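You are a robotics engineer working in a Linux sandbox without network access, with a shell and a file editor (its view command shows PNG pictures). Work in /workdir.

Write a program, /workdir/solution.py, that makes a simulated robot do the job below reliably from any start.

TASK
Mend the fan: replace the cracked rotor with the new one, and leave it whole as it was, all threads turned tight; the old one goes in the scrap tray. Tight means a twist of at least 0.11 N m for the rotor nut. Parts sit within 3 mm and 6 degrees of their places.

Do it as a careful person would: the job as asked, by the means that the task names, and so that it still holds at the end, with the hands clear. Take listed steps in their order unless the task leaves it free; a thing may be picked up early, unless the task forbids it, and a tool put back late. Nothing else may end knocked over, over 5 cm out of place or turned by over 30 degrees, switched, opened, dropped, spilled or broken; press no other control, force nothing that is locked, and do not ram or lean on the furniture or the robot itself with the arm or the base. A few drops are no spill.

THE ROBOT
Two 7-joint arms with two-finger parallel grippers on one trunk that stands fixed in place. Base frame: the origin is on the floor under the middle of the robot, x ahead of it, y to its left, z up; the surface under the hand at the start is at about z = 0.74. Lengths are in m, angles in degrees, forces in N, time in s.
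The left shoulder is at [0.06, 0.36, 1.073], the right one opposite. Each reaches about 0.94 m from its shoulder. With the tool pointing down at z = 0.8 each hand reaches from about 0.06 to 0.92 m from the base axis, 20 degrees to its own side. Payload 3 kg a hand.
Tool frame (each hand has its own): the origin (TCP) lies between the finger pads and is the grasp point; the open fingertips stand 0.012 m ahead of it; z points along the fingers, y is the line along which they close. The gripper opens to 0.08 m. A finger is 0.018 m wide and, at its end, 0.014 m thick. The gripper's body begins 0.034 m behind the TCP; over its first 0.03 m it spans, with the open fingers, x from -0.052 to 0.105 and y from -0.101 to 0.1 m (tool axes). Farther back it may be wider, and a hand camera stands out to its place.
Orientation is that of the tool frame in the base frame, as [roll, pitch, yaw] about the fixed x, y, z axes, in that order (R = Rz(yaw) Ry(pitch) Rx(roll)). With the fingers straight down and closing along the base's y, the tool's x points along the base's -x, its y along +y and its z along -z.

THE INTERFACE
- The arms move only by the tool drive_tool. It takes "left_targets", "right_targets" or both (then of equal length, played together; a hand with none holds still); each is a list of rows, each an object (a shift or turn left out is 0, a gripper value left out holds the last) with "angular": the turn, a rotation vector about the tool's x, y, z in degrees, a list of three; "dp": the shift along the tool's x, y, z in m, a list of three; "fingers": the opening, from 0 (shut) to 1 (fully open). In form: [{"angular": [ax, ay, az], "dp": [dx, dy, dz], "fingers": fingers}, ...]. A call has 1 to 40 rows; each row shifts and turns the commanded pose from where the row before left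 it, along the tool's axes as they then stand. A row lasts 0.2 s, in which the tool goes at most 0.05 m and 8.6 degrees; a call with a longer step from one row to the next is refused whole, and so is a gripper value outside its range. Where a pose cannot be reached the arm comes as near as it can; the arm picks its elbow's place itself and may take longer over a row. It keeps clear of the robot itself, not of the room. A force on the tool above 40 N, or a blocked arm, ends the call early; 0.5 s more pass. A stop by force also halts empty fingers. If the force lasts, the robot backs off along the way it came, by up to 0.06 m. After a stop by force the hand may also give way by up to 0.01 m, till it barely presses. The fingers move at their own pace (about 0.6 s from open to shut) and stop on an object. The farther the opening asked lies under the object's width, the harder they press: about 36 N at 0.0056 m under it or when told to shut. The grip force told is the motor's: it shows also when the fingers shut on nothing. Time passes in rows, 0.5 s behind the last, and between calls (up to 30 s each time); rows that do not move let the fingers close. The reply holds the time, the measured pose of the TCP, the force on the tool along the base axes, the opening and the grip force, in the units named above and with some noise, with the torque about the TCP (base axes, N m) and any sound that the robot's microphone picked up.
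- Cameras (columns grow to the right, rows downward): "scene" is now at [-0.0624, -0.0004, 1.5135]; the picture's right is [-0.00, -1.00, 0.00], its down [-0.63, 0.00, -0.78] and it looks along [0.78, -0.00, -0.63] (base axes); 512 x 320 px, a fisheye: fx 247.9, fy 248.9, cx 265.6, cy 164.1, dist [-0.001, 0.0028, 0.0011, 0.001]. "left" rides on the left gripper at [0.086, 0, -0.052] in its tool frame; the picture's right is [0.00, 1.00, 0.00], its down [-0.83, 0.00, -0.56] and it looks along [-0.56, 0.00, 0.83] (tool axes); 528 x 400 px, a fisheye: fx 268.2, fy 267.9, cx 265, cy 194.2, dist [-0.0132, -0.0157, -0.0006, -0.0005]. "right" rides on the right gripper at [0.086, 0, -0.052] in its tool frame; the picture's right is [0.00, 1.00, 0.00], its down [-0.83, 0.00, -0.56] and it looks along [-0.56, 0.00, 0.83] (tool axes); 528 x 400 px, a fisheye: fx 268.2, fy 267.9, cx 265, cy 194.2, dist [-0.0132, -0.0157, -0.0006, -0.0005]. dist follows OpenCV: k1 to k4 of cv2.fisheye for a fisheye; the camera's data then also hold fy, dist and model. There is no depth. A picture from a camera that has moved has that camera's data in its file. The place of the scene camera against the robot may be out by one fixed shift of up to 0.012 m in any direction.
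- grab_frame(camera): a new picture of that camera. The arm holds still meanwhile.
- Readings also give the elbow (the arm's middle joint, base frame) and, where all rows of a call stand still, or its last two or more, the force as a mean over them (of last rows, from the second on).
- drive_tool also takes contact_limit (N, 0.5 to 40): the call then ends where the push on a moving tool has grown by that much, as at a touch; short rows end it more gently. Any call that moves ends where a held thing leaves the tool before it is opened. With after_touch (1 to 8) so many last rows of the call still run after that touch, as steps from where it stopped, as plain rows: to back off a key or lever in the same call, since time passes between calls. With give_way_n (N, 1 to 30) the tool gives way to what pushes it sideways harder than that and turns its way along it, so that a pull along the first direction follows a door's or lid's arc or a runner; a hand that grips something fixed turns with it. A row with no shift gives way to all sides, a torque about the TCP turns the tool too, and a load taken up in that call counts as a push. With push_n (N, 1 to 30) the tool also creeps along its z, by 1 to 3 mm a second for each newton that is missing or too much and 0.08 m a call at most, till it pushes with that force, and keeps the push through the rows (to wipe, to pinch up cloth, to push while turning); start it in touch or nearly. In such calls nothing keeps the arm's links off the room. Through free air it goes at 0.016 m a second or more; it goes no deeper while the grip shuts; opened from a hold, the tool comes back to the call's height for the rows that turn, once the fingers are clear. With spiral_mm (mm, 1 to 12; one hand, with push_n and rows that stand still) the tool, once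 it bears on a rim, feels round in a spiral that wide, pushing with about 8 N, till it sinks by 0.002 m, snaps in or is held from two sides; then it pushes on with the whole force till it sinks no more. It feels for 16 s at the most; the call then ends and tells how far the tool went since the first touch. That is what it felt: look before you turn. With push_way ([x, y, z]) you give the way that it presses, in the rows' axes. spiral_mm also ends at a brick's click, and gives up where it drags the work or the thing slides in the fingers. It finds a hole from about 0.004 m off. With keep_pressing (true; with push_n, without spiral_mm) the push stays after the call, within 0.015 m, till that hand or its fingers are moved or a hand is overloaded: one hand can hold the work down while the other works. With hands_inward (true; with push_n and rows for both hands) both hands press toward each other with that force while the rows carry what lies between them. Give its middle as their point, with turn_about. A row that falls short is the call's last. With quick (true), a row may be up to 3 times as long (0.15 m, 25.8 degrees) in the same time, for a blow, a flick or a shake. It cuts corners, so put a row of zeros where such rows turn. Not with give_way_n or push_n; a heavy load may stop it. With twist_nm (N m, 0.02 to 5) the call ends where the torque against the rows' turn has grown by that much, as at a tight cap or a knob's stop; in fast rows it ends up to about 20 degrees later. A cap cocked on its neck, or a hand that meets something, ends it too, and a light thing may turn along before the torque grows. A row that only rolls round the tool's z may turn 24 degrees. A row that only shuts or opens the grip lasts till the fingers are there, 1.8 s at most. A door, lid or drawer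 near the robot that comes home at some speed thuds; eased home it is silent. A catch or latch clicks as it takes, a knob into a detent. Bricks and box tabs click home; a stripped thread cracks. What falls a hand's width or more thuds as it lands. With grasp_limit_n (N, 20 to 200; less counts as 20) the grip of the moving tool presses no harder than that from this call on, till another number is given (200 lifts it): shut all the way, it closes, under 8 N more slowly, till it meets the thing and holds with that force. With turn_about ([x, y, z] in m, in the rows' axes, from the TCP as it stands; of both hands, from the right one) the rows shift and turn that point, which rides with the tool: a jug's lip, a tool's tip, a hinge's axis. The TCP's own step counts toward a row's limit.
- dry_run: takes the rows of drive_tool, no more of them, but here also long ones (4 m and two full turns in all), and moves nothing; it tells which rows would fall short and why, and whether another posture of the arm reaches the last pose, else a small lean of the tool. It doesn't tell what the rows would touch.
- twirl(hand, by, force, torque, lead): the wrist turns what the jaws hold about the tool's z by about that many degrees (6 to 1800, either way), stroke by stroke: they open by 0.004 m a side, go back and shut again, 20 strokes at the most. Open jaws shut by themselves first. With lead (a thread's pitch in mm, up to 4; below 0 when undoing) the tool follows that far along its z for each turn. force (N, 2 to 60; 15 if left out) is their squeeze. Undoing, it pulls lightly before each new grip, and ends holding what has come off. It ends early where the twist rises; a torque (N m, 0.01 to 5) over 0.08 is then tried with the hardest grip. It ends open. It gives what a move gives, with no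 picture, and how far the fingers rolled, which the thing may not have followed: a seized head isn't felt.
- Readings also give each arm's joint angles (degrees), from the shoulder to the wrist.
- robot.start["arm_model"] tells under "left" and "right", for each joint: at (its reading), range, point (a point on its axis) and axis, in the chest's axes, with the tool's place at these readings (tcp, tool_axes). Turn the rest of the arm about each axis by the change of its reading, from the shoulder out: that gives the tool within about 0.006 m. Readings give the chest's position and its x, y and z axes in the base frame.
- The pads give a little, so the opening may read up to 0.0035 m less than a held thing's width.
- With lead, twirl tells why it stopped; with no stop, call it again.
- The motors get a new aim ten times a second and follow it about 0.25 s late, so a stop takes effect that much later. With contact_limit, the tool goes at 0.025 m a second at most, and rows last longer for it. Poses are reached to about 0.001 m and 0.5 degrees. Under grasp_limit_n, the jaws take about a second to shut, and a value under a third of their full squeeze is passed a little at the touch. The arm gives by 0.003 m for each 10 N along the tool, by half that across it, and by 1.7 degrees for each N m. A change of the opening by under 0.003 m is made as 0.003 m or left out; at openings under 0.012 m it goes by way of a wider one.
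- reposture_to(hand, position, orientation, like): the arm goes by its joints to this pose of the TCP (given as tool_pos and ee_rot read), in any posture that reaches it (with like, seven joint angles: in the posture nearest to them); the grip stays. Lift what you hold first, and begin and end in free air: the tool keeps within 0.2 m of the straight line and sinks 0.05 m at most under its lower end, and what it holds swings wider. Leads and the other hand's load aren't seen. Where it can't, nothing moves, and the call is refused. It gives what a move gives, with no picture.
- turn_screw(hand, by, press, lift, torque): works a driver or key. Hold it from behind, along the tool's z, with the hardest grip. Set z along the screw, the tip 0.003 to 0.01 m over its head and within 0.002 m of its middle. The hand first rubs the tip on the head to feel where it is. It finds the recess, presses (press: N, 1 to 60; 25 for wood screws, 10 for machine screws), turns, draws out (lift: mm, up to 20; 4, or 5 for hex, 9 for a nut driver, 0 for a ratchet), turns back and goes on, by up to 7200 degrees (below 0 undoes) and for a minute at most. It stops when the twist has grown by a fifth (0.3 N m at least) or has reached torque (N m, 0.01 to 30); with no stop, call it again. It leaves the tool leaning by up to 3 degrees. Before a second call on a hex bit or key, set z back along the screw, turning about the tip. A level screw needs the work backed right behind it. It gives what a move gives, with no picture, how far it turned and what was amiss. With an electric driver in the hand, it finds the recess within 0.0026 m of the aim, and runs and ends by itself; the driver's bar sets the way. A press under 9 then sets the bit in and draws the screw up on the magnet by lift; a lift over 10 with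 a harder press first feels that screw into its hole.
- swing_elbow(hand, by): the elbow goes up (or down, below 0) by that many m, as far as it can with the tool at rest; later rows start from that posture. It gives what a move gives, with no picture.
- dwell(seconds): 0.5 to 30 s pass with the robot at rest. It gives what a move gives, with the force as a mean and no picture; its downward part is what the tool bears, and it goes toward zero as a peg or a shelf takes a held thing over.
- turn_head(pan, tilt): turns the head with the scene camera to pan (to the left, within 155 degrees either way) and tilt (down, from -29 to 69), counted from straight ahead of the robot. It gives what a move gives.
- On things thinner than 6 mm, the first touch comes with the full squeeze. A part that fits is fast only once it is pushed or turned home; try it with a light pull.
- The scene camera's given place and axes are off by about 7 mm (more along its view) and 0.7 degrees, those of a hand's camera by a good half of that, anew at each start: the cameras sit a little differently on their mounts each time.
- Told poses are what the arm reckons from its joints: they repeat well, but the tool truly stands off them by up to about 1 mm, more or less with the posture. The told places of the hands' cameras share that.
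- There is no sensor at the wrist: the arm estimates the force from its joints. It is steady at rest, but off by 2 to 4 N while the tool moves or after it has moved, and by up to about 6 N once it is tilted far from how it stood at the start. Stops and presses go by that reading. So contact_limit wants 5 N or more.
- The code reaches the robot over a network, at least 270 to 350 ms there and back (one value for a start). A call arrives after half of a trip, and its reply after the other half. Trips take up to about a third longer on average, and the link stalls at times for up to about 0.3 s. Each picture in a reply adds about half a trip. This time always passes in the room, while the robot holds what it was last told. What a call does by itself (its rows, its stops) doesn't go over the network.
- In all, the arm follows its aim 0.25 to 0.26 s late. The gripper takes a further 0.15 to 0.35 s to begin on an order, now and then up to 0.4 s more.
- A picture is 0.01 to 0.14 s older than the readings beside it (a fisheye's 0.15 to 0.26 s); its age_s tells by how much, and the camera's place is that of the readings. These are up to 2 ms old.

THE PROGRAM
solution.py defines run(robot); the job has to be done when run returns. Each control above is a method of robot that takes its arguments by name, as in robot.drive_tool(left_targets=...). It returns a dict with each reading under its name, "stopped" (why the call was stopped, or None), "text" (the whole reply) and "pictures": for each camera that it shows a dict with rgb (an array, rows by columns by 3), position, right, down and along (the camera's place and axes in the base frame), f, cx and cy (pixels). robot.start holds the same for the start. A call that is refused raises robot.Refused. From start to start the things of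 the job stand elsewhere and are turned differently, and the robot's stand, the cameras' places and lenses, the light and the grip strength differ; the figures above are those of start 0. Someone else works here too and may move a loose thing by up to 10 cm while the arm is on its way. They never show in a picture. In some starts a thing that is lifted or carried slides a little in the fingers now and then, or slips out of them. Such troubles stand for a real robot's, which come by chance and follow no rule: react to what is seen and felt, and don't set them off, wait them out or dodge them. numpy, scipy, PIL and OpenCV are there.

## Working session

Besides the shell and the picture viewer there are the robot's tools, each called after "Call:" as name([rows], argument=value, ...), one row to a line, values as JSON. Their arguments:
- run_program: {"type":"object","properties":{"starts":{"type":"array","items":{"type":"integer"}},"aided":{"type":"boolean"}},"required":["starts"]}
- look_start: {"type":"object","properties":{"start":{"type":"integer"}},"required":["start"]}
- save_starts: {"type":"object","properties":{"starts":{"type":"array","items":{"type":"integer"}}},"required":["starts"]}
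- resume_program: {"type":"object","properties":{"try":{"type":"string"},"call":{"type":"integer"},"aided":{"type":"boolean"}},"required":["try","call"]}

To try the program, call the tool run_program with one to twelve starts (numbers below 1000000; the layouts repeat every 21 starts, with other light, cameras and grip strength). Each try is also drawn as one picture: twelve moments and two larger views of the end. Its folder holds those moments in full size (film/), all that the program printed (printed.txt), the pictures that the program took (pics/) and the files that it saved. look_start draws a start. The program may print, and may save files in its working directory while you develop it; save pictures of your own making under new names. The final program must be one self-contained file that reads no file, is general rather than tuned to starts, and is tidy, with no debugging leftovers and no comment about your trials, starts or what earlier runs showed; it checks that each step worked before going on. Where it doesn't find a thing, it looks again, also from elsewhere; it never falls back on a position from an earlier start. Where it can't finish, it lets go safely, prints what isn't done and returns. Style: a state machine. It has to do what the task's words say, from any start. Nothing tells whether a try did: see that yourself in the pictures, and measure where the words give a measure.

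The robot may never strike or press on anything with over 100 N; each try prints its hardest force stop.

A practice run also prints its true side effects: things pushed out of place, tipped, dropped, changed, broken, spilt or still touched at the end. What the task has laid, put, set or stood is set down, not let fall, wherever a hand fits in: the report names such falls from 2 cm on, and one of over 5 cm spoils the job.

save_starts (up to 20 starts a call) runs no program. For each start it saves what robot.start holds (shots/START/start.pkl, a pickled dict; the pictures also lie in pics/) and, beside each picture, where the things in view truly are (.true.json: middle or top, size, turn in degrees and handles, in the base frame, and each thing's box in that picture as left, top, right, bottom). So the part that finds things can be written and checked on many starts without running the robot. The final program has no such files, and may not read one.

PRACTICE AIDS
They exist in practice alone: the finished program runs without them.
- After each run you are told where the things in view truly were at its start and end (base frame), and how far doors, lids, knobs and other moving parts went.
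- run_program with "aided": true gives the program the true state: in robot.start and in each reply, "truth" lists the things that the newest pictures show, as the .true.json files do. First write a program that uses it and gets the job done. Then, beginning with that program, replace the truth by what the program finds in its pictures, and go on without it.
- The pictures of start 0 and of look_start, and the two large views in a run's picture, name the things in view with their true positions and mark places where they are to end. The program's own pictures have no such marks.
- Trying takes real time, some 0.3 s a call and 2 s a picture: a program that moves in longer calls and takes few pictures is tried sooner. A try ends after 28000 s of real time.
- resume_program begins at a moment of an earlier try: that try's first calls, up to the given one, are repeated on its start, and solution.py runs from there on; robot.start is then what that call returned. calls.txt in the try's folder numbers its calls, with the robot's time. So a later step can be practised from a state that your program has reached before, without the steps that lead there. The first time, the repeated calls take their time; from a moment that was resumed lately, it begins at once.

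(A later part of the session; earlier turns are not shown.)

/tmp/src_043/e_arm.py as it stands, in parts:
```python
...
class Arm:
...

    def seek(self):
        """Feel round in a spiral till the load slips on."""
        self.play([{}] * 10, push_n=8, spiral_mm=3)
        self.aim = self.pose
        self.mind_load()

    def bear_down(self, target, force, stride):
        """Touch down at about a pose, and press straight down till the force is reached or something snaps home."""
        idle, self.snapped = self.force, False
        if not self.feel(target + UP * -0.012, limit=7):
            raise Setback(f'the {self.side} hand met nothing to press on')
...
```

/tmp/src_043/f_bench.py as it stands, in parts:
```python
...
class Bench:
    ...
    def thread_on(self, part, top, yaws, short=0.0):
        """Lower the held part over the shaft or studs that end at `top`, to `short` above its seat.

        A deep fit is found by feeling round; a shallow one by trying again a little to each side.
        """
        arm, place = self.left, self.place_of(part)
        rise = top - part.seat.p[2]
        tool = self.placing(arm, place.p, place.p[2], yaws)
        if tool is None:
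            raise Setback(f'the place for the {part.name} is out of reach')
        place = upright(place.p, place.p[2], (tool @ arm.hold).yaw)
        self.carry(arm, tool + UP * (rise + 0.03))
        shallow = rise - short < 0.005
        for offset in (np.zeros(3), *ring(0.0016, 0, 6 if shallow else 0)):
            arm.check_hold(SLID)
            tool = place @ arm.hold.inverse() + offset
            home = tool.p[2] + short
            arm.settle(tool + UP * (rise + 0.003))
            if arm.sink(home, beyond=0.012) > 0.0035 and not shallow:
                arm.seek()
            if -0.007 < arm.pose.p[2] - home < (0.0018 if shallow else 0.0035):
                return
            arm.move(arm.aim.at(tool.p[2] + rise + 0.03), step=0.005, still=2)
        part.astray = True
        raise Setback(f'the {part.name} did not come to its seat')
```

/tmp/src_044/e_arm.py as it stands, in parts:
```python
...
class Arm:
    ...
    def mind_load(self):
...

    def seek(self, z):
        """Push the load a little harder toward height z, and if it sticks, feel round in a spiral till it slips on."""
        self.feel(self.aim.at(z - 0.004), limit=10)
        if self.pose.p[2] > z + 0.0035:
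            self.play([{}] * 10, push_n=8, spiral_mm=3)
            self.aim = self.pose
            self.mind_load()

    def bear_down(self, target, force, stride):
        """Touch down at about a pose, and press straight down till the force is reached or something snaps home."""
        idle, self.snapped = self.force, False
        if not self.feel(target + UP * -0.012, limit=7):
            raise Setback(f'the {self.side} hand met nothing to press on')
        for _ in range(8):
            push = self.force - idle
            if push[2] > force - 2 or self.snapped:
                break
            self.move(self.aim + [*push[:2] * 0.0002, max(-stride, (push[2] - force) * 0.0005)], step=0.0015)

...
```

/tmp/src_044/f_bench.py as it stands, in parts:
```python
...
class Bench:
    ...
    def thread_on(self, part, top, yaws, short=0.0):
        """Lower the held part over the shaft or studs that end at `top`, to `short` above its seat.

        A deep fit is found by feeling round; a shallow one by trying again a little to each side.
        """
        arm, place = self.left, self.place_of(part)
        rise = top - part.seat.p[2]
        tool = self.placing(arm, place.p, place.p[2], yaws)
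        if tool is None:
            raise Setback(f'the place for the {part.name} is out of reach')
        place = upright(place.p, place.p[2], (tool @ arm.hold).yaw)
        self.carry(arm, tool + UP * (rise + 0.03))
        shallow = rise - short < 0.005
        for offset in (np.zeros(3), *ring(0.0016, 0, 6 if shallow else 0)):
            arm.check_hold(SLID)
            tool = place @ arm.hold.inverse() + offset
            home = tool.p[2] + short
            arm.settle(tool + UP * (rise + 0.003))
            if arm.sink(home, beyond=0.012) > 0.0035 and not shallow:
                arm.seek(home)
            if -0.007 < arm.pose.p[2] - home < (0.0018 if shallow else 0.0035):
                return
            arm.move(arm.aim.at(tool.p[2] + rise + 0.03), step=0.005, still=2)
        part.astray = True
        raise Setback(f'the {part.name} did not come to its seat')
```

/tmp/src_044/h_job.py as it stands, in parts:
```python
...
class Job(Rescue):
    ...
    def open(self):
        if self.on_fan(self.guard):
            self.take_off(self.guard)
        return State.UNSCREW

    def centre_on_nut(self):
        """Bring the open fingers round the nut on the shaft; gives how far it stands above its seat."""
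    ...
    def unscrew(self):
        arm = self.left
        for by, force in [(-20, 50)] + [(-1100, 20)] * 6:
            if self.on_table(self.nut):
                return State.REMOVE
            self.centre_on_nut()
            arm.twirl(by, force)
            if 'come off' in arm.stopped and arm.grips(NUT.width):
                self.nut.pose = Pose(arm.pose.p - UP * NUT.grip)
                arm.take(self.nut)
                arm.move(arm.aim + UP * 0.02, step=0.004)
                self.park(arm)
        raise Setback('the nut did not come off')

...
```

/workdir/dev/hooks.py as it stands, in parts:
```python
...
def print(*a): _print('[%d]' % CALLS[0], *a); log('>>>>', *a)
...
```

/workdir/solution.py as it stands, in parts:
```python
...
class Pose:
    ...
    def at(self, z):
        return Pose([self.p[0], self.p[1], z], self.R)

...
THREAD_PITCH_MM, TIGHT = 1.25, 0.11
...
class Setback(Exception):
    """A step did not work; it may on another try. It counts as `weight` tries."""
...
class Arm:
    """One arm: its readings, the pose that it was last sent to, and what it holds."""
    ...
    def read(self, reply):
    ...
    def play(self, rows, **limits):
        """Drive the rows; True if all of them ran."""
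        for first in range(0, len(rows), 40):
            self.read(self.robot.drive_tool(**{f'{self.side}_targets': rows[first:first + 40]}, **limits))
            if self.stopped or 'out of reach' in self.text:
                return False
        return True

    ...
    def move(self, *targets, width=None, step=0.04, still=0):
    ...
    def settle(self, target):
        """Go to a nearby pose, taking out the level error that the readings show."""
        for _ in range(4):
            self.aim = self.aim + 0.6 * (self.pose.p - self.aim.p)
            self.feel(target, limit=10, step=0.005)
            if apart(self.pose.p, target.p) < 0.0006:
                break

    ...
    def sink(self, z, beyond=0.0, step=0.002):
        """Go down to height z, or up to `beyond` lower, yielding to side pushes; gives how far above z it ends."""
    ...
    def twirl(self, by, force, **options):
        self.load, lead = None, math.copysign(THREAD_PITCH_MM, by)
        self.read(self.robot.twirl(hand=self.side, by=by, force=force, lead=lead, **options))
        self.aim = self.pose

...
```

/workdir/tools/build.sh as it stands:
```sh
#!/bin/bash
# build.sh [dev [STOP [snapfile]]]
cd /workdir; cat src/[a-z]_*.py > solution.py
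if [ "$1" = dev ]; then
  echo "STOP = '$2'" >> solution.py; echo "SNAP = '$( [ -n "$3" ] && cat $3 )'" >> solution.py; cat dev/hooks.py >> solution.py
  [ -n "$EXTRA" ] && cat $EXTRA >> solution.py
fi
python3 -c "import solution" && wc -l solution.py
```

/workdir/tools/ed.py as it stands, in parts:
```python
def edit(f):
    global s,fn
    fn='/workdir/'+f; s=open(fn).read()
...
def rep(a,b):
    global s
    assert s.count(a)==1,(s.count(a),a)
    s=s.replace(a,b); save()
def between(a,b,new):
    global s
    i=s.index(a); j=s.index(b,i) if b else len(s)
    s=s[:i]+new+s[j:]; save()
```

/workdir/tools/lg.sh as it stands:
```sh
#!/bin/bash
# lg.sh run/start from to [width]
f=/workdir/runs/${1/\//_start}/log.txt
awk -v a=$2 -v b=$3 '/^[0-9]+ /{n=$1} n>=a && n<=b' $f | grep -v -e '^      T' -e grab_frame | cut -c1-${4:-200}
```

```bash
cd /workdir && cat tools/pv.py | head -30; bash tools/lg.sh 044/190 224 244 170; echo; awk '/STATE SCREW/{f=1} /STATE CLOSE/{f=0} f' runs/044_start211/log.txt | grep -e twirl -e '  nut' -e '>>>>' -e thread_on -e hold | cut -c1-220; grep -c 'screw.twirl' runs/04[234]*/log.txt | tr '\n' ' '
```

```text
# pv.py run cols scale from to [x y z] -> view/a.png
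import sys; sys.path.insert(0,'/workdir/tools')
from views import *
run,cols,Sc,a,b=sys.argv[1],int(sys.argv[2]),float(sys.argv[3]),int(sys.argv[4]),int(sys.argv[5]); P=np.array(sys.argv[6:],float)
view,out,_=load(run); ims=[]
for n in out:
    if a<=n<=b:
        im=cv2.imread(out[n][0][:-5]+'.png')
        if len(P): cv2.circle(im,tuple(int(x) for x in view(n).project(P)),18,(0,255,255),1)
        im=cv2.resize(im,None,fx=Sc,fy=Sc,interpolation=cv2.INTER_AREA); cv2.putText(im,str(n),(2,14),0,0.5,(0,255,255)); ims.append(im)
ims+=[np.zeros_like(ims[0])]*(-len(ims)%cols)
cv2.imwrite('/workdir/view/a.png',np.vstack([np.hstack(ims[i:i+cols]) for i in range(0,len(ims),cols)]))
224 773.5 L carry.follow.move [0.7604,0.1022,0.9356] [-179.7,0.5,165.2] [0.0,-1.7,-0.9] Mz -0.06 o 0.0289 g 36.1 
225 775.0 L carry.follow.move [0.7605,0.1022,0.9358] [-179.7,0.5,165.2] [-0.1,-1.7,-0.7] Mz -0.06 o 0.0289 g 36.2 
      hold nut [-0.2  0.5 14. ] d [-0.   0.2 -0.9] [ 0.3  0.1 -0. ] [0.7609 0.1026 0.9218] yaw -105.0 tilt 0.6 q 0.90
227 777.6 L thread_on.settle.feel [0.7603,0.101,0.9086] [179.6,0.7,165.2] [0.0,-2.0,2.6] Mz 0.01 o 0.0289 g 35.9 
228 779.5 L thread_on.sink.feel [0.76,0.1008,0.9026] [179.7,0.6,165.2] [-1.7,-1.4,-1.0] Mz 0.07 o 0.0287 g 35.6 TOUCH
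229 823.0 L _run_code.screw.twirl [0.7601,0.1015,0.9061] [-179.9,-1.3,-14.9] [-0.7,-1.1,-0.4] Mz 0.03 o 0.0456 g 0.0 fingers rolled: 720.0 | strokes: 5
230 828.9 L screw.centre_on_nut.move [0.7603,0.1017,0.906] [179.9,0.0,159.7] [0.3,-0.7,1.5] Mz 0.13 o 0.0456 g 0.0 
      fan True [0.7616 0.1018 0.74  ] yaw 1.8 tilt 0.0 q 0.81
232 831.0 L centre_on_nut.settle.feel [0.7614,0.102,0.895] [179.9,0.0,159.6] [0.3,-1.4,1.9] Mz 0.0 o 0.0456 g 0.0 
      nut 0.0001697311293590298 [0.7616 0.1019 0.8802] yaw 1.8 tilt 0.0 q 0.53
233 897.0 L _run_code.screw.twirl [0.7603,0.1009,0.894] [-179.6,0.0,59.5] [-0.1,-1.6,0.9] Mz -0.04 o 0.0454 g 0.0 fingers rolled: 1000.0 | strokes: 7
234 900.9 L screw.centre_on_nut.move [0.7597,0.1007,0.8935] [-179.7,0.1,159.7] [2.2,-0.6,1.4] Mz 0.06 o 0.0454 g 0.1 
      fan True [0.7616 0.1019 0.74  ] yaw 1.9 tilt 0.0 q 0.79
236 902.6 L centre_on_nut.settle.feel [0.7621,0.1024,0.8959] [-179.7,0.1,159.7] [0.9,-2.0,0.1] Mz -0.02 o 0.0454 g 0.1 
237 903.7 L centre_on_nut.settle.feel [0.762,0.1024,0.8958] [-179.7,0.1,159.7] [0.9,-2.0,0.0] Mz -0.02 o 0.0454 g 0.1 
238 904.9 L centre_on_nut.settle.feel [0.7612,0.1018,0.896] [-179.7,0.1,159.7] [1.2,-1.4,0.2] Mz 0.0 o 0.0454 g 0.2 
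      nut 0.00016034575739742873 [0.7616 0.1019 0.8802] yaw 1.9 tilt 0.0 q 0.48
239 970.2 L _run_code.screw.twirl [0.7605,0.0998,0.8954] [-179.5,0.7,59.4] [0.3,-2.2,1.2] Mz -0.03 o 0.0451 g 0.0 fingers rolled: 1000.0 | strokes: 7
240 974.3 L screw.centre_on_nut.move [0.7606,0.1003,0.8956] [-180.0,0.0,159.8] [0.6,-3.3,1.9] Mz -0.12 o 0.0451 g 0.1 
      fan True [0.7615 0.1019 0.74  ] yaw 1.8 tilt 0.0 q 0.80
242 976.0 L centre_on_nut.settle.feel [0.7613,0.1016,0.8953] [-180.0,0.0,159.7] [-0.2,-3.6,1.8] Mz -0.04 o 0.0451 g 0.0 
      nut 0.0004928288966069561 [0.7614 0.102  0.8805] yaw 1.8 tilt 0.0 q 0.73
243 1043.0 L _run_code.screw.twirl [0.7597,0.1001,0.8957] [-179.1,-0.2,59.3] [0.6,-1.2,1.5] Mz -0.11 o 0.0449 g 0.0 fingers rolled: 1000.0 | strokes: 7
244 1047.0 L screw.centre_on_nut.move [0.7592,0.1006,0.8948] [-179.6,0.1,159.9] [-0.9,-2.3,-0.5] Mz -0.1 o 0.0449 g 0.1 

      hold nut [-1.2  0.1 15.5] d [-1.2  0.  -0. ] [-0. -0. -0.] [0.7187 0.4913 0.74  ] yaw 0.3 tilt 0.0 q 0.51
      hold nut [-1.1  0.2 16.8] d [0.1 0.1 1.4] [ 0.1 -0.5  0. ] [0.7592 0.0993 0.9205] yaw -74.5 tilt 0.6 q 0.68
220 754.6 L thread_on.settle.feel [0.7587,0.0994,0.9115] [180.0,-0.8,165.2] [-0.1,-1.2,1.5] Mz 0.04 o 0.0288 g 34.0 
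221 755.6 L thread_on.settle.feel [0.7582,0.098,0.9101] [180.0,-0.7,165.2] [1.3,-0.1,0.8] Mz 0.05 o 0.0288 g 34.2 
222 756.7 L thread_on.settle.feel [0.7579,0.0996,0.9113] [180.0,-0.7,165.2] [1.0,-0.4,-1.4] Mz -0.06 o 0.0288 g 34.4 
223 757.7 L thread_on.settle.feel [0.7577,0.0982,0.9108] [180.0,-0.7,165.2] [0.8,0.3,-0.5] Mz -0.05 o 0.0288 g 34.0 
224 759.8 L thread_on.sink.feel [0.7577,0.0987,0.9034] [-179.8,-0.6,165.2] [0.8,0.3,-1.0] Mz 0.07 o 0.0288 g 34.4 TOUCH
225 803.2 L _run_code.screw.twirl [0.7585,0.0981,0.9009] [-179.1,0.8,-15.2] [-0.5,0.7,0.0] Mz -0.11 o 0.045 g 0.0 fingers rolled: 720.0 | strokes: 5
      nut 0.004685527437009784 [0.7577 0.098  0.8847] yaw -0.4 tilt 0.0 q 0.73
229 878.1 L _run_code.screw.twirl [0.7584,0.0979,0.8966] [-179.9,0.0,59.1] [0.3,0.8,-0.1] Mz -0.08 o 0.0451 g 0.0 fingers rolled: 1000.0 | strokes: 7
      nut 0.0013354751241388962 [0.7577 0.0979 0.8813] yaw -0.5 tilt 0.0 q 0.71
234 924.9 L _run_code.screw.twirl [0.7587,0.0976,0.8939] [-179.6,-0.2,136.0] [1.0,0.6,1.0] Mz -0.01 o 0.0448 g 0.0 fingers rolled: 419.0 | strokes: 5 | stopped: the twist at the wrist rose to the torque asked for
      nut -0.0001411580160771697 [0.7578 0.0976 0.8799] yaw -1.7 tilt 0.0 q 0.67
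runs/042_start0/log.txt:0 runs/042_start1/log.txt:7 runs/042_start10/log.txt:4 runs/042_start11/log.txt:7 runs/042_start16/log.txt:7 runs/042_start2/log.txt:0 runs/042_start3/log.txt:7 runs/042_start4/log.txt:7 runs/042_start5/log.txt:7 runs/042_start7/log.txt:8 runs/042_start8/log.txt:7 runs/042_start9/log.txt:7 runs/043_start16/log.txt:7 runs/043_start2/log.txt:0 runs/043_start21/log.txt:7 runs/043_start22/log.txt:7 runs/043_start23/log.txt:7 runs/043_start24/log.txt:7 runs/043_start25/log.txt:7 runs/043_start26/log.txt:7 runs/043_start27/log.txt:7 runs/043_start28/log.txt:7 runs/043_start29/log.txt:7 runs/043_start30/log.txt:7 runs/044_start171/log.txt:7 runs/044_start172/log.txt:7 runs/044_start173/log.txt:7 runs/044_start174/log.txt:7 runs/044_start175/log.txt:7 runs/044_start176/log.txt:7 runs/044_start177/log.txt:7 runs/044_start178/log.txt:7 runs/044_start179/log.txt:7 runs/044_start190/log.txt:14 runs/044_start195/log.txt:7 runs/044_start211/log.txt:7 
```

```bash
cd /workdir && OMP_NUM_THREADS=1 python3 tools/pv.py 044/190 4 0.75 226 273; grep -E '^(26[5-9]|27[0-4]) ' runs/044_start190/log.txt | cut -c1-150
```

```text
265 1404.5 L _run_code.screw.twirl [0.7612,0.1014,0.8937] [179.8,0.1,59.7] [0.3,-1.6,1.3] Mz 0.05 o 0.0447 g 0.1 fingers rolled: 1000.0 | strokes: 7
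266 1408.6 L screw.centre_on_nut.move [0.7613,0.1015,0.8934] [-179.7,0.2,159.9] [-0.8,-3.0,1.5] Mz 0.06 o 0.0447 g 0.1 
267 grab_frame left 
268 1410.3 L centre_on_nut.settle.feel [0.7622,0.1018,0.8978] [-179.7,0.2,159.8] [-0.8,-2.0,1.3] Mz -0.2 o 0.0447 g 0.1 
269 1411.5 L centre_on_nut.settle.feel [0.7615,0.1015,0.898] [-179.7,0.2,159.8] [-0.4,-1.5,1.2] Mz 0.01 o 0.0447 g 0.0 
270 1463.0 L _run_code.screw.twirl [0.7611,0.1,0.8945] [179.9,0.6,114.7] [0.6,-1.4,1.5] Mz -0.01 o 0.0456 g 0.0 fingers rolled: 625.0 | strokes: 6 | s
271 1465.6 L screw.centre_on_nut.move [0.7608,0.1002,0.8949] [179.9,0.3,159.8] [0.3,-2.1,1.0] Mz 0.04 o 0.0456 g 0.0 
272 grab_frame left 
273 1467.4 L centre_on_nut.settle.feel [0.7611,0.1027,0.896] [179.9,0.3,159.7] [0.6,-2.6,0.8] Mz -0.09 o 0.0456 g 0.1 
274 1468.4 L centre_on_nut.settle.feel [0.7615,0.1016,0.8959] [179.9,0.3,159.7] [0.4,-1.8,1.1] Mz -0.04 o 0.0456 g 0.0 
```

View /workdir/view/a.png

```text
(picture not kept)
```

```bash
cd /workdir && python3 - <<'E'
exec(open('tools/ed.py').read())
edit('src/h_job.py')
if 'catch the thread' not in s:
    rep('''            self.centre_on_nut()
            arm.twirl(1000, 15, torque=1.5 * TIGHT)
''','''            rise = self.centre_on_nut()
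            arm.twirl(1000, 15, torque=1.5 * TIGHT)
            if rise < 0.0015 and not arm.stopped:
                self.unscrew()
                raise Setback('the nut did not catch the thread')
''')
E
bash tools/lg.sh 044/175 278 286 200
cat src/[a-z]_*.py > solution.py; cat >> solution.py <<'E'

def run(robot):
    arm = Arm(robot, 'left')
    c = arm.pose
    def say(tag): print(tag, ((arm.pose.p - [*c.p[:2], 0.9]) * 1000).round(1), arm.force, arm.stopped[28:60], 'SNAP' * arm.snapped)
    say('start')
    arm.play([{}] * 8, push_n=8); arm.aim = arm.pose; say('  push')
    for off in [(0, 0), (0.6, 0), (-0.6, 0), (0, 0.6), (0, -0.6), (1.2, 0), (-1.2, 0), (0, 1.2), (0, -1.2), (1.4, 1.4), (-1.4, -1.4)]:
        arm.move(arm.aim.at(0.922), step=0.003, still=2)
        arm.aim = arm.pose
        arm.settle((c + np.array([*off, 0]) / 1000).at(0.918))
        if arm.sink(0.902, beyond=0.012) < 0.0035:
            say(f'{off} direct'); continue
        say(f'{off} stuck')
        arm.play([{}] * 8, push_n=8); arm.aim = arm.pose; say('  push')
        if arm.pose.p[2] > 0.9055:
            try:
                arm.play([{}] * 8, push_n=8, give_way_n=1); arm.aim = arm.pose; say('  push+give')
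            except robot.Refused as e: print('refused', e)
        if arm.snapped: break
E
python3 -c "import solution"
```

```text
278 1027.9 L carry.follow.move [0.7571,0.1113,0.9447] [-180.0,-0.1,136.4] [-0.9,-0.1,-1.4] Mz 0.09 o 0.0149 g 33.3 
      hold clip [-0.6 -0.2 19.6] d [ 0.  -0.1 -0.5] [-0.1  0.   0. ] [0.7573 0.1108 0.9251] yaw 1.5 tilt 0.2 q 0.78
280 1030.5 L thread_on.settle.feel [0.7567,0.1116,0.9178] [-180.0,-0.1,136.4] [-1.3,-0.5,-1.2] Mz 0.14 o 0.0149 g 33.1 
281 1032.7 L thread_on.sink.feel [0.7566,0.1114,0.9095] [-179.9,-0.2,136.4] [-1.2,-0.5,-1.6] Mz 0.03 o 0.0149 g 33.0 TOUCH
282 1033.7 L thread_on.sink.move [0.7569,0.1113,0.91] [-180.0,-0.1,136.4] [-0.8,-0.7,-1.4] Mz 0.04 o 0.0149 g 32.7 
283 1035.3 L thread_on.sink.feel [0.7566,0.1113,0.9095] [-179.9,-0.2,136.4] [-0.7,-0.7,-2.0] Mz 0.04 o 0.0149 g 33.3 TOUCH
284 1037.1 L thread_on.seek.feel [0.7567,0.1113,0.9094] [-179.9,-0.2,136.4] [-0.4,-0.8,-2.1] Mz 0.04 o 0.0149 g 32.2 TOUCH
285 1044.5 L push_on.thread_on.seek [0.7503,0.1043,0.9023] [-180.0,0.8,135.7] [5.6,-12.9,5.4] Mz 0.15 o 0.0149 g 32.9 the left tool went since the first touch: [-0.0064, -0.0069, 0.0003]
286 1046.3 L push_on.release.jaws [0.75,0.1048,0.902] [-180.0,0.8,135.7] [-1.1,-1.3,-1.4] Mz 0.18 o 0.0259 g 0.1 
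```

Call:
resume_program(try="044_start175", call=283)

```text
start 175: the program ran to its end; ended at 1145 s after 56 calls; force stops 0; side effects: fn clip1 is still touched; picture: runs/045_start175/film.png
truly, at the start (base frame, m): new rotor middle [0.817, -0.01, 0.754], turned -73.0 degrees; front fan guard middle [0.699, 0.2, 0.901], turned -90.0 degrees; rotor nut middle [0.71, 0.2, 0.891], turned -90.0 degrees; guard clip middle [0.611, 0.2, 0.89], turned -90.0 degrees; guard clip middle [0.76, 0.114, 0.89], turned -90.0 degrees; guard clip middle [0.76, 0.286, 0.89], turned -90.0 degrees; cracked rotor middle [0.71, 0.193, 0.866], turned -90.0 degrees; scrap tray top [0.805, -0.2, 0.744], turned -90.0 degrees; little desk fan middle [0.699, 0.2, 0.816], turned -90.0 degrees; scrap tray middle [0.805, -0.2, 0.752], turned -90.0 degrees
truly, at the end (base frame, m): new rotor middle [0.709, 0.189, 0.866], turned -90.0 degrees; front fan guard middle [0.697, 0.197, 0.901], turned -91.0 degrees; rotor nut middle [0.709, 0.197, 0.891], turned 6.0 degrees; guard clip middle [0.701, 0.71, 0.749], turned -45.0 degrees; guard clip middle [0.758, 0.11, 0.891], turned -90.0 degrees; guard clip middle [0.758, 0.592, 0.749], turned 16.0 degrees; cracked rotor middle [0.799, -0.202, 0.758], turned -165.0 degrees; scrap tray top [0.805, -0.2, 0.744], turned -90.0 degrees; little desk fan middle [0.698, 0.197, 0.816], turned -91.0 degrees; fan leaflet middle [1.039, 0.2, 0.873], turned -97.0 degrees; scrap tray middle [0.805, -0.2, 0.752], turned -90.0 degrees
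start [0.  0.  9.5] [-0.7 -0.7 -2. ] : the force on the tool changed  
  push [-0.3 -0.2  2.9] [-1.4 -1.2 -0.6]  
(0, 0) direct [ 0.1 -0.2  2. ] [-0.7 -2.   0.4] ): the force on the tool changed 
(0.6, 0) stuck [0.4 0.2 9.8] [ 0.7 -0.8  0.5] : the force on the tool changed  
  push [0.5 0.1 9.9] [-2.6  0.4  8.8]  
  push+give [-0.6  0.1  2.1] [ 0.9 -1.7  2.3]  
(-0.6, 0) direct [-0.5 -0.2  2.1] [-0.7 -0.8 -0.8] ): the force on the tool changed 
(0, 0.6) stuck [0.  0.1 9.3] [-1.3 -3.6 -3. ] : the force on the tool changed  
  push [0.9 0.  1.7] [-5.5 -2.   8.1]  
(0, -0.6) direct [ 0.1 -0.3  2.1] [-2.7  0.2 -0.4] ): the force on the tool changed 
(1.2, 0) direct [ 0.7 -0.2  2.1] [-1.8 -0.5 -0.2] ): the force on the tool changed 
(-1.2, 0) direct [ 0.3 -0.4  2.1] [-2.  -1.3 -0.4] : the force on the tool changed  
(0, 1.2) direct [-0.2  0.3  1.8] [-1.5 -0.1  0. ] ): the force on the tool changed 
(0, -1.2) stuck [-0.1 -1.2 10.2] [-1.7 -0.5 -3. ] : the force on the tool changed  
  push [ 0.2 -1.1  1.7] [-6.   1.3  8.3]  
(1.4, 1.4) direct [ 0.3 -0.9  2.1] [-2.6 -0.1 -0.7] : the force on the tool changed  
(-1.4, -1.4) stuck [ 1.  -2.3  8.9] [-0.4  0.8 -2. ] : the force on the tool changed  
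  push [ 1.3 -2.4  8.7] [-2.2  2.6  8.6]  
  push+give [ 0.6 -1.7  1.5] [-2.4  1.3  8.3]
```

```bash
cd /workdir && python3 - <<'E'
exec(open('tools/ed.py').read())
edit('src/e_arm.py')
between('    def seek(self, z):','    def bear_down','''    def seek(self):
        """Push the load down, and if it sticks, feel round in a spiral till it slips on."""
        before = self.pose.p[2]
        self.play([{}] * 10, push_n=8)
        if self.pose.p[2] > before - 0.002:
            self.play([{}] * 10, push_n=8, spiral_mm=3)
        self.aim = self.pose
        self.mind_load()

''')
edit('src/f_bench.py')
rep("                arm.seek(home)\n","                arm.seek()\n                arm.sink(home, beyond=0.012)\n")
E
cat src/[a-z]_*.py > solution.py; cat >> solution.py <<'E'

def run(robot):
    arm = Arm(robot, 'left')
    c = arm.pose
    def say(tag): print(tag, ((arm.pose.p - [*c.p[:2], 0.9]) * 1000).round(1), arm.force, arm.stopped[28:50], 'SNAP' * arm.snapped)
    play = arm.play
    def spy(rows, **k):
        r = play(rows, **k)
        if 'push_n' in k: say('    ' + ','.join(k))
        return r
    arm.play = spy
    arm.seek(); arm.sink(0.902, beyond=0.012); say('  end')
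    for off in [(0.7, 0), (0, 0.7), (1.5, 1.5), (-1.5, -1.5), (2.5, 0), (-2.5, 0), (0, 2.5), (0, -2.5), (1, -1), (-1, 1), (3, 2), (0.8, 0.8)]:
        c = arm.pose
        arm.move(arm.aim.at(0.922), step=0.003, still=2)
        arm.settle((c + np.array([*off, 0]) / 1000).at(0.918))
        if arm.sink(0.902, beyond=0.012) < 0.0035:
            say(f'{off} direct'); continue
        say(f'{off} stuck')
        arm.seek(); arm.sink(0.902, beyond=0.012); say('  end')
        if arm.snapped: break
E
python3 -c "import solution"
```

```text
(no output)
```

Call:
resume_program(try="044_start175", call=283)

```text
start 175: the program ran to its end; ended at 1213 s after 87 calls; force stops 0; side effects: fn clip1 is still touched; picture: runs/046_start175/film.png
truly, at the start (base frame, m): new rotor middle [0.817, -0.01, 0.754], turned -73.0 degrees; front fan guard middle [0.699, 0.2, 0.901], turned -90.0 degrees; rotor nut middle [0.71, 0.2, 0.891], turned -90.0 degrees; guard clip middle [0.611, 0.2, 0.89], turned -90.0 degrees; guard clip middle [0.76, 0.114, 0.89], turned -90.0 degrees; guard clip middle [0.76, 0.286, 0.89], turned -90.0 degrees; cracked rotor middle [0.71, 0.193, 0.866], turned -90.0 degrees; scrap tray top [0.805, -0.2, 0.744], turned -90.0 degrees; little desk fan middle [0.699, 0.2, 0.816], turned -90.0 degrees; scrap tray middle [0.805, -0.2, 0.752], turned -90.0 degrees
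truly, at the end (base frame, m): new rotor middle [0.704, 0.18, 0.866], turned -82.0 degrees; front fan guard middle [0.692, 0.185, 0.901], turned -84.0 degrees; rotor nut middle [0.703, 0.187, 0.891], turned 13.0 degrees; guard clip middle [0.762, 0.107, 0.891], turned -90.0 degrees; cracked rotor middle [0.799, -0.202, 0.758], turned -165.0 degrees; scrap tray top [0.805, -0.2, 0.744], turned -90.0 degrees; little desk fan middle [0.693, 0.186, 0.816], turned -84.0 degrees; fan leaflet middle [1.039, 0.2, 0.873], turned -97.0 degrees; scrap tray middle [0.805, -0.2, 0.752], turned -90.0 degrees
    push_n [ 0.4 -0.2  9.5] [-2.1  1.2  7.1]  
    push_n,spiral_mm [-0.4  0.   2.1] [-2.  -1.  -0.8] : it sank and bears ag 
  end [-0.3 -0.1  2.1] [-2.1 -0.8 -0.9] : the force on the too 
(0.7, 0) stuck [ 1.  -0.3 10.2] [-1.4 -0.4 -0.5] : the force on the too 
    push_n [ 1.3 -0.3 10.4] [-4.1  0.8  7.5]  
    push_n,spiral_mm [1.2 0.  2.1] [-1.6 -1.2  1.3] ): it sank and bears a 
  end [1.3 0.  2.1] [-1.4 -1.1  0.5] : the force on the too 
(0, 0.7) direct [0.1 0.1 1.9] [-0.9  0.  -0.5] ): the force on the to 
(1.5, 1.5) stuck [ 0.9  1.1 10.8] [-2.1 -1.5 -1.4] : the force on the too 
    push_n [ 1.1  1.1 10.7] [-5.3 -0.3  8.1]  
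    push_n,spiral_mm [0.7 0.4 1.7] [-2.1 -0.9 -0.9] ): it sank and bears a 
  end [0.8 0.2 1.7] [-1.8 -0.3 -1.7] : the force on the too 
(-1.5, -1.5) direct [ 0.2 -0.3  1.8] [-1.6 -1.2 -0.6] : the force on the too 
(2.5, 0) stuck [ 3.  -0.4 11.3] [-2.7 -0.2 -0.4] : the force on the too 
    push_n [ 3.9 -0.8 11.5] [-4.8  0.9  7.5]  
    push_n,spiral_mm [0.1 0.4 1.7] [-3.4 -0.9  0.6] ): it sank and bears a 
  end [0.1 0.4 1.8] [-3.5 -0.2 -0.2] : the force on the too 
(-2.5, 0) direct [-0.5 -0.7  1.8] [-1.7 -1.5 -0.2] : the force on the too 
(0, 2.5) stuck [ 0.8 -0.2  8.9] [-2.2 -2.1 -1.4] : the force on the too 
    push_n [ 1.6 -0.3  1.4] [-3.3 -0.4  9. ]  
  end [1.5 0.2 1.7] [-3.6  1.8  3.1] : the force on the too 
(0, -2.5) stuck [ 0.2 -2.8 10.2] [-2.9 -1.9 -1.3] : the force on the too 
    push_n [ 1.  -3.1  9.9] [-5.2  0.4  8.9]  
    push_n,spiral_mm [-0.7 -2.4  1.4] [-1.2 -1.3 -0.8] ): it sank and bears a 
  end [-0.7 -2.5  1.4] [-0.7 -1.  -0.9] : the force on the too 
(1, -1) stuck [ 1.3 -1.2 10.1] [-1.6 -0.4 -1.8] : the force on the too 
    push_n [ 2.7 -2.1  9.6] [-4.5  0.3  7.1]  
    push_n,spiral_mm [ 1.9 -0.8  3.4] [-0.8 -0.7 -0.8] ): it sank and bears a 
  end [ 1.9 -0.8  3.4] [-0.5 -0.8 -1.7] : the force on the too 
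(-1, 1) direct [-1.7 -0.5  1.5] [-0.3 -0.7  0. ] : the force on the too 
(3, 2) stuck [ 2.7  2.1 11. ] [-1.7 -1.4 -1.9] : the force on the too 
    push_n [ 3.1  2.1 11. ] [-4.8  0.4  7.6]  
    push_n,spiral_mm [0.2 0.2 1. ] [-2.4 -1.8 -1.2] ): it sank and bears a 
  end [0.2 0.1 1. ] [-1.9 -1.4 -1.8] : the force on the too 
(0.8, 0.8) stuck [1.1 0.3 9.2] [-2.3  0.6 -0.1] : the force on the too 
    push_n [ 1.5 -0.2  9.1] [-5.4  2.   7.8]  
    push_n,spiral_mm [1.  0.3 1. ] [-2.4 -0.5  1.6] ): it sank and bears a 
  end [1.1 0.2 1. ] [-2.6 -0.2  1.1] : the force on the too
```

```bash
cd /workdir && tools/build.sh && diff -r /tmp/src_044 src; awk 'length>120{print FILENAME": "FNR}' solution.py; python3 - <<'E'
import ast,re,collections
s=open('/workdir/solution.py').read(); t=ast.parse(s)
words=collections.Counter(re.findall(r'\w+',s))
defs=[n.name for n in ast.walk(t) if isinstance(n,(ast.FunctionDef,ast.ClassDef))]
defs+=[x.id for n in ast.walk(t) if isinstance(n,ast.Assign) for g in n.targets for x in ast.walk(g) if isinstance(x,ast.Name)]
defs+=[a.asname or a.name for n in ast.walk(t) if isinstance(n,(ast.Import,ast.ImportFrom)) for a in n.names]
print('once only:',sorted({d for d in defs if words[d]==1}))
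for f in ast.walk(t):
    if isinstance(f,ast.FunctionDef):
        st={x.id for x in ast.walk(f) if isinstance(x,ast.Name) and isinstance(x.ctx,ast.Store)}|{a.arg for a in f.args.args}
        ld={x.id for x in ast.walk(f) if isinstance(x,ast.Name) and isinstance(x.ctx,ast.Load)}
        if st-ld-{'_','self'}: print(f.name,st-ld-{'_','self'})
E
grep -n -i -E 'truth|open\(|pickle|debug|TODO|aided|print\(' solution.py; OMP_NUM_THREADS=1 timeout 500 python3 tools/fake.py 0 4 2>&1 | tail -6 | cut -c1-250
```

```text
1829 solution.py
diff -r /tmp/src_044/e_arm.py src/e_arm.py
137,140c137,141
<     def seek(self, z):
<         """Push the load a little harder toward height z, and if it sticks, feel round in a spiral till it slips on."""
<         self.feel(self.aim.at(z - 0.004), limit=10)
<         if self.pose.p[2] > z + 0.0035:
---
>     def seek(self):
>         """Push the load down, and if it sticks, feel round in a spiral till it slips on."""
>         before = self.pose.p[2]
>         self.play([{}] * 10, push_n=8)
>         if self.pose.p[2] > before - 0.002:
142,143c143,144
<             self.aim = self.pose
<             self.mind_load()
---
>         self.aim = self.pose
>         self.mind_load()
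diff -r /tmp/src_044/f_bench.py src/f_bench.py
482c482,483
<                 arm.seek(home)
---
>                 arm.seek()
>                 arm.sink(home, beyond=0.012)
diff -r /tmp/src_044/h_job.py src/h_job.py
122c122
<             self.centre_on_nut()
---
>             rise = self.centre_on_nut()
123a124,126
>             if rise < 0.0015 and not arm.stopped:
>                 self.unscrew()
>                 raise Setback('the nut did not catch the thread')
once only: ['__add__', '__call__', '__matmul__', 'fetch', 'remove', 'screw', 'survey', 'unclip']
guesses {'layer'}
1627:    def open(self):
1805:                print(f'While withdrawing: {setback}.')
1816:                print(f'While trying to {state.value}: {setback}.')
1822:            print('Not done: ' + '; '.join(undone) + '.')
1824:            print('The fan is mended and the cracked rotor is in the tray.')
0 [0.71 0.15] [0.751, -0.03, 0.754]
   r new rotor [-0.11 -0.22] ;dry 22    l clip [0.05 0.44] ;dry 20    l clip [0.03 0.5 ] ;dry 26    l clip [0.07 0.38] ;   l guard [-0.07  0.28] ;   l nut [0.07 0.32] ;   r cracked rotor [ 0.1 -0.4] ;The fan is mended and the cracked rotor is in the 
   calls 201 rows 2178 cpu 22
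4 [0.71 0.25] [0.896, 0.136, 0.754]
   l new rotor [-0.11 -0.18] ;dry 24    l clip [0.03 0.4 ] ;dry 25    l clip [-0.01  0.46] ;dry 28    l clip [0.05 0.34] ;   l guard [-0.07  0.28] ;   l nut [0.03 0.18] ;   l cracked rotor [-0.11 -0.34] ;   r cracked rotor [ 0.09 -0.4 ] ;The fan is m
   calls 226 rows 2313 cpu 18
```

```bash
cd /workdir && cat src/[a-z]_*.py | cmp - solution.py && cp solution.py /tmp/solution_047.py && md5sum solution.py
```

```text
1c2a3579160664daa5906d9df8d44eb8  solution.py
```

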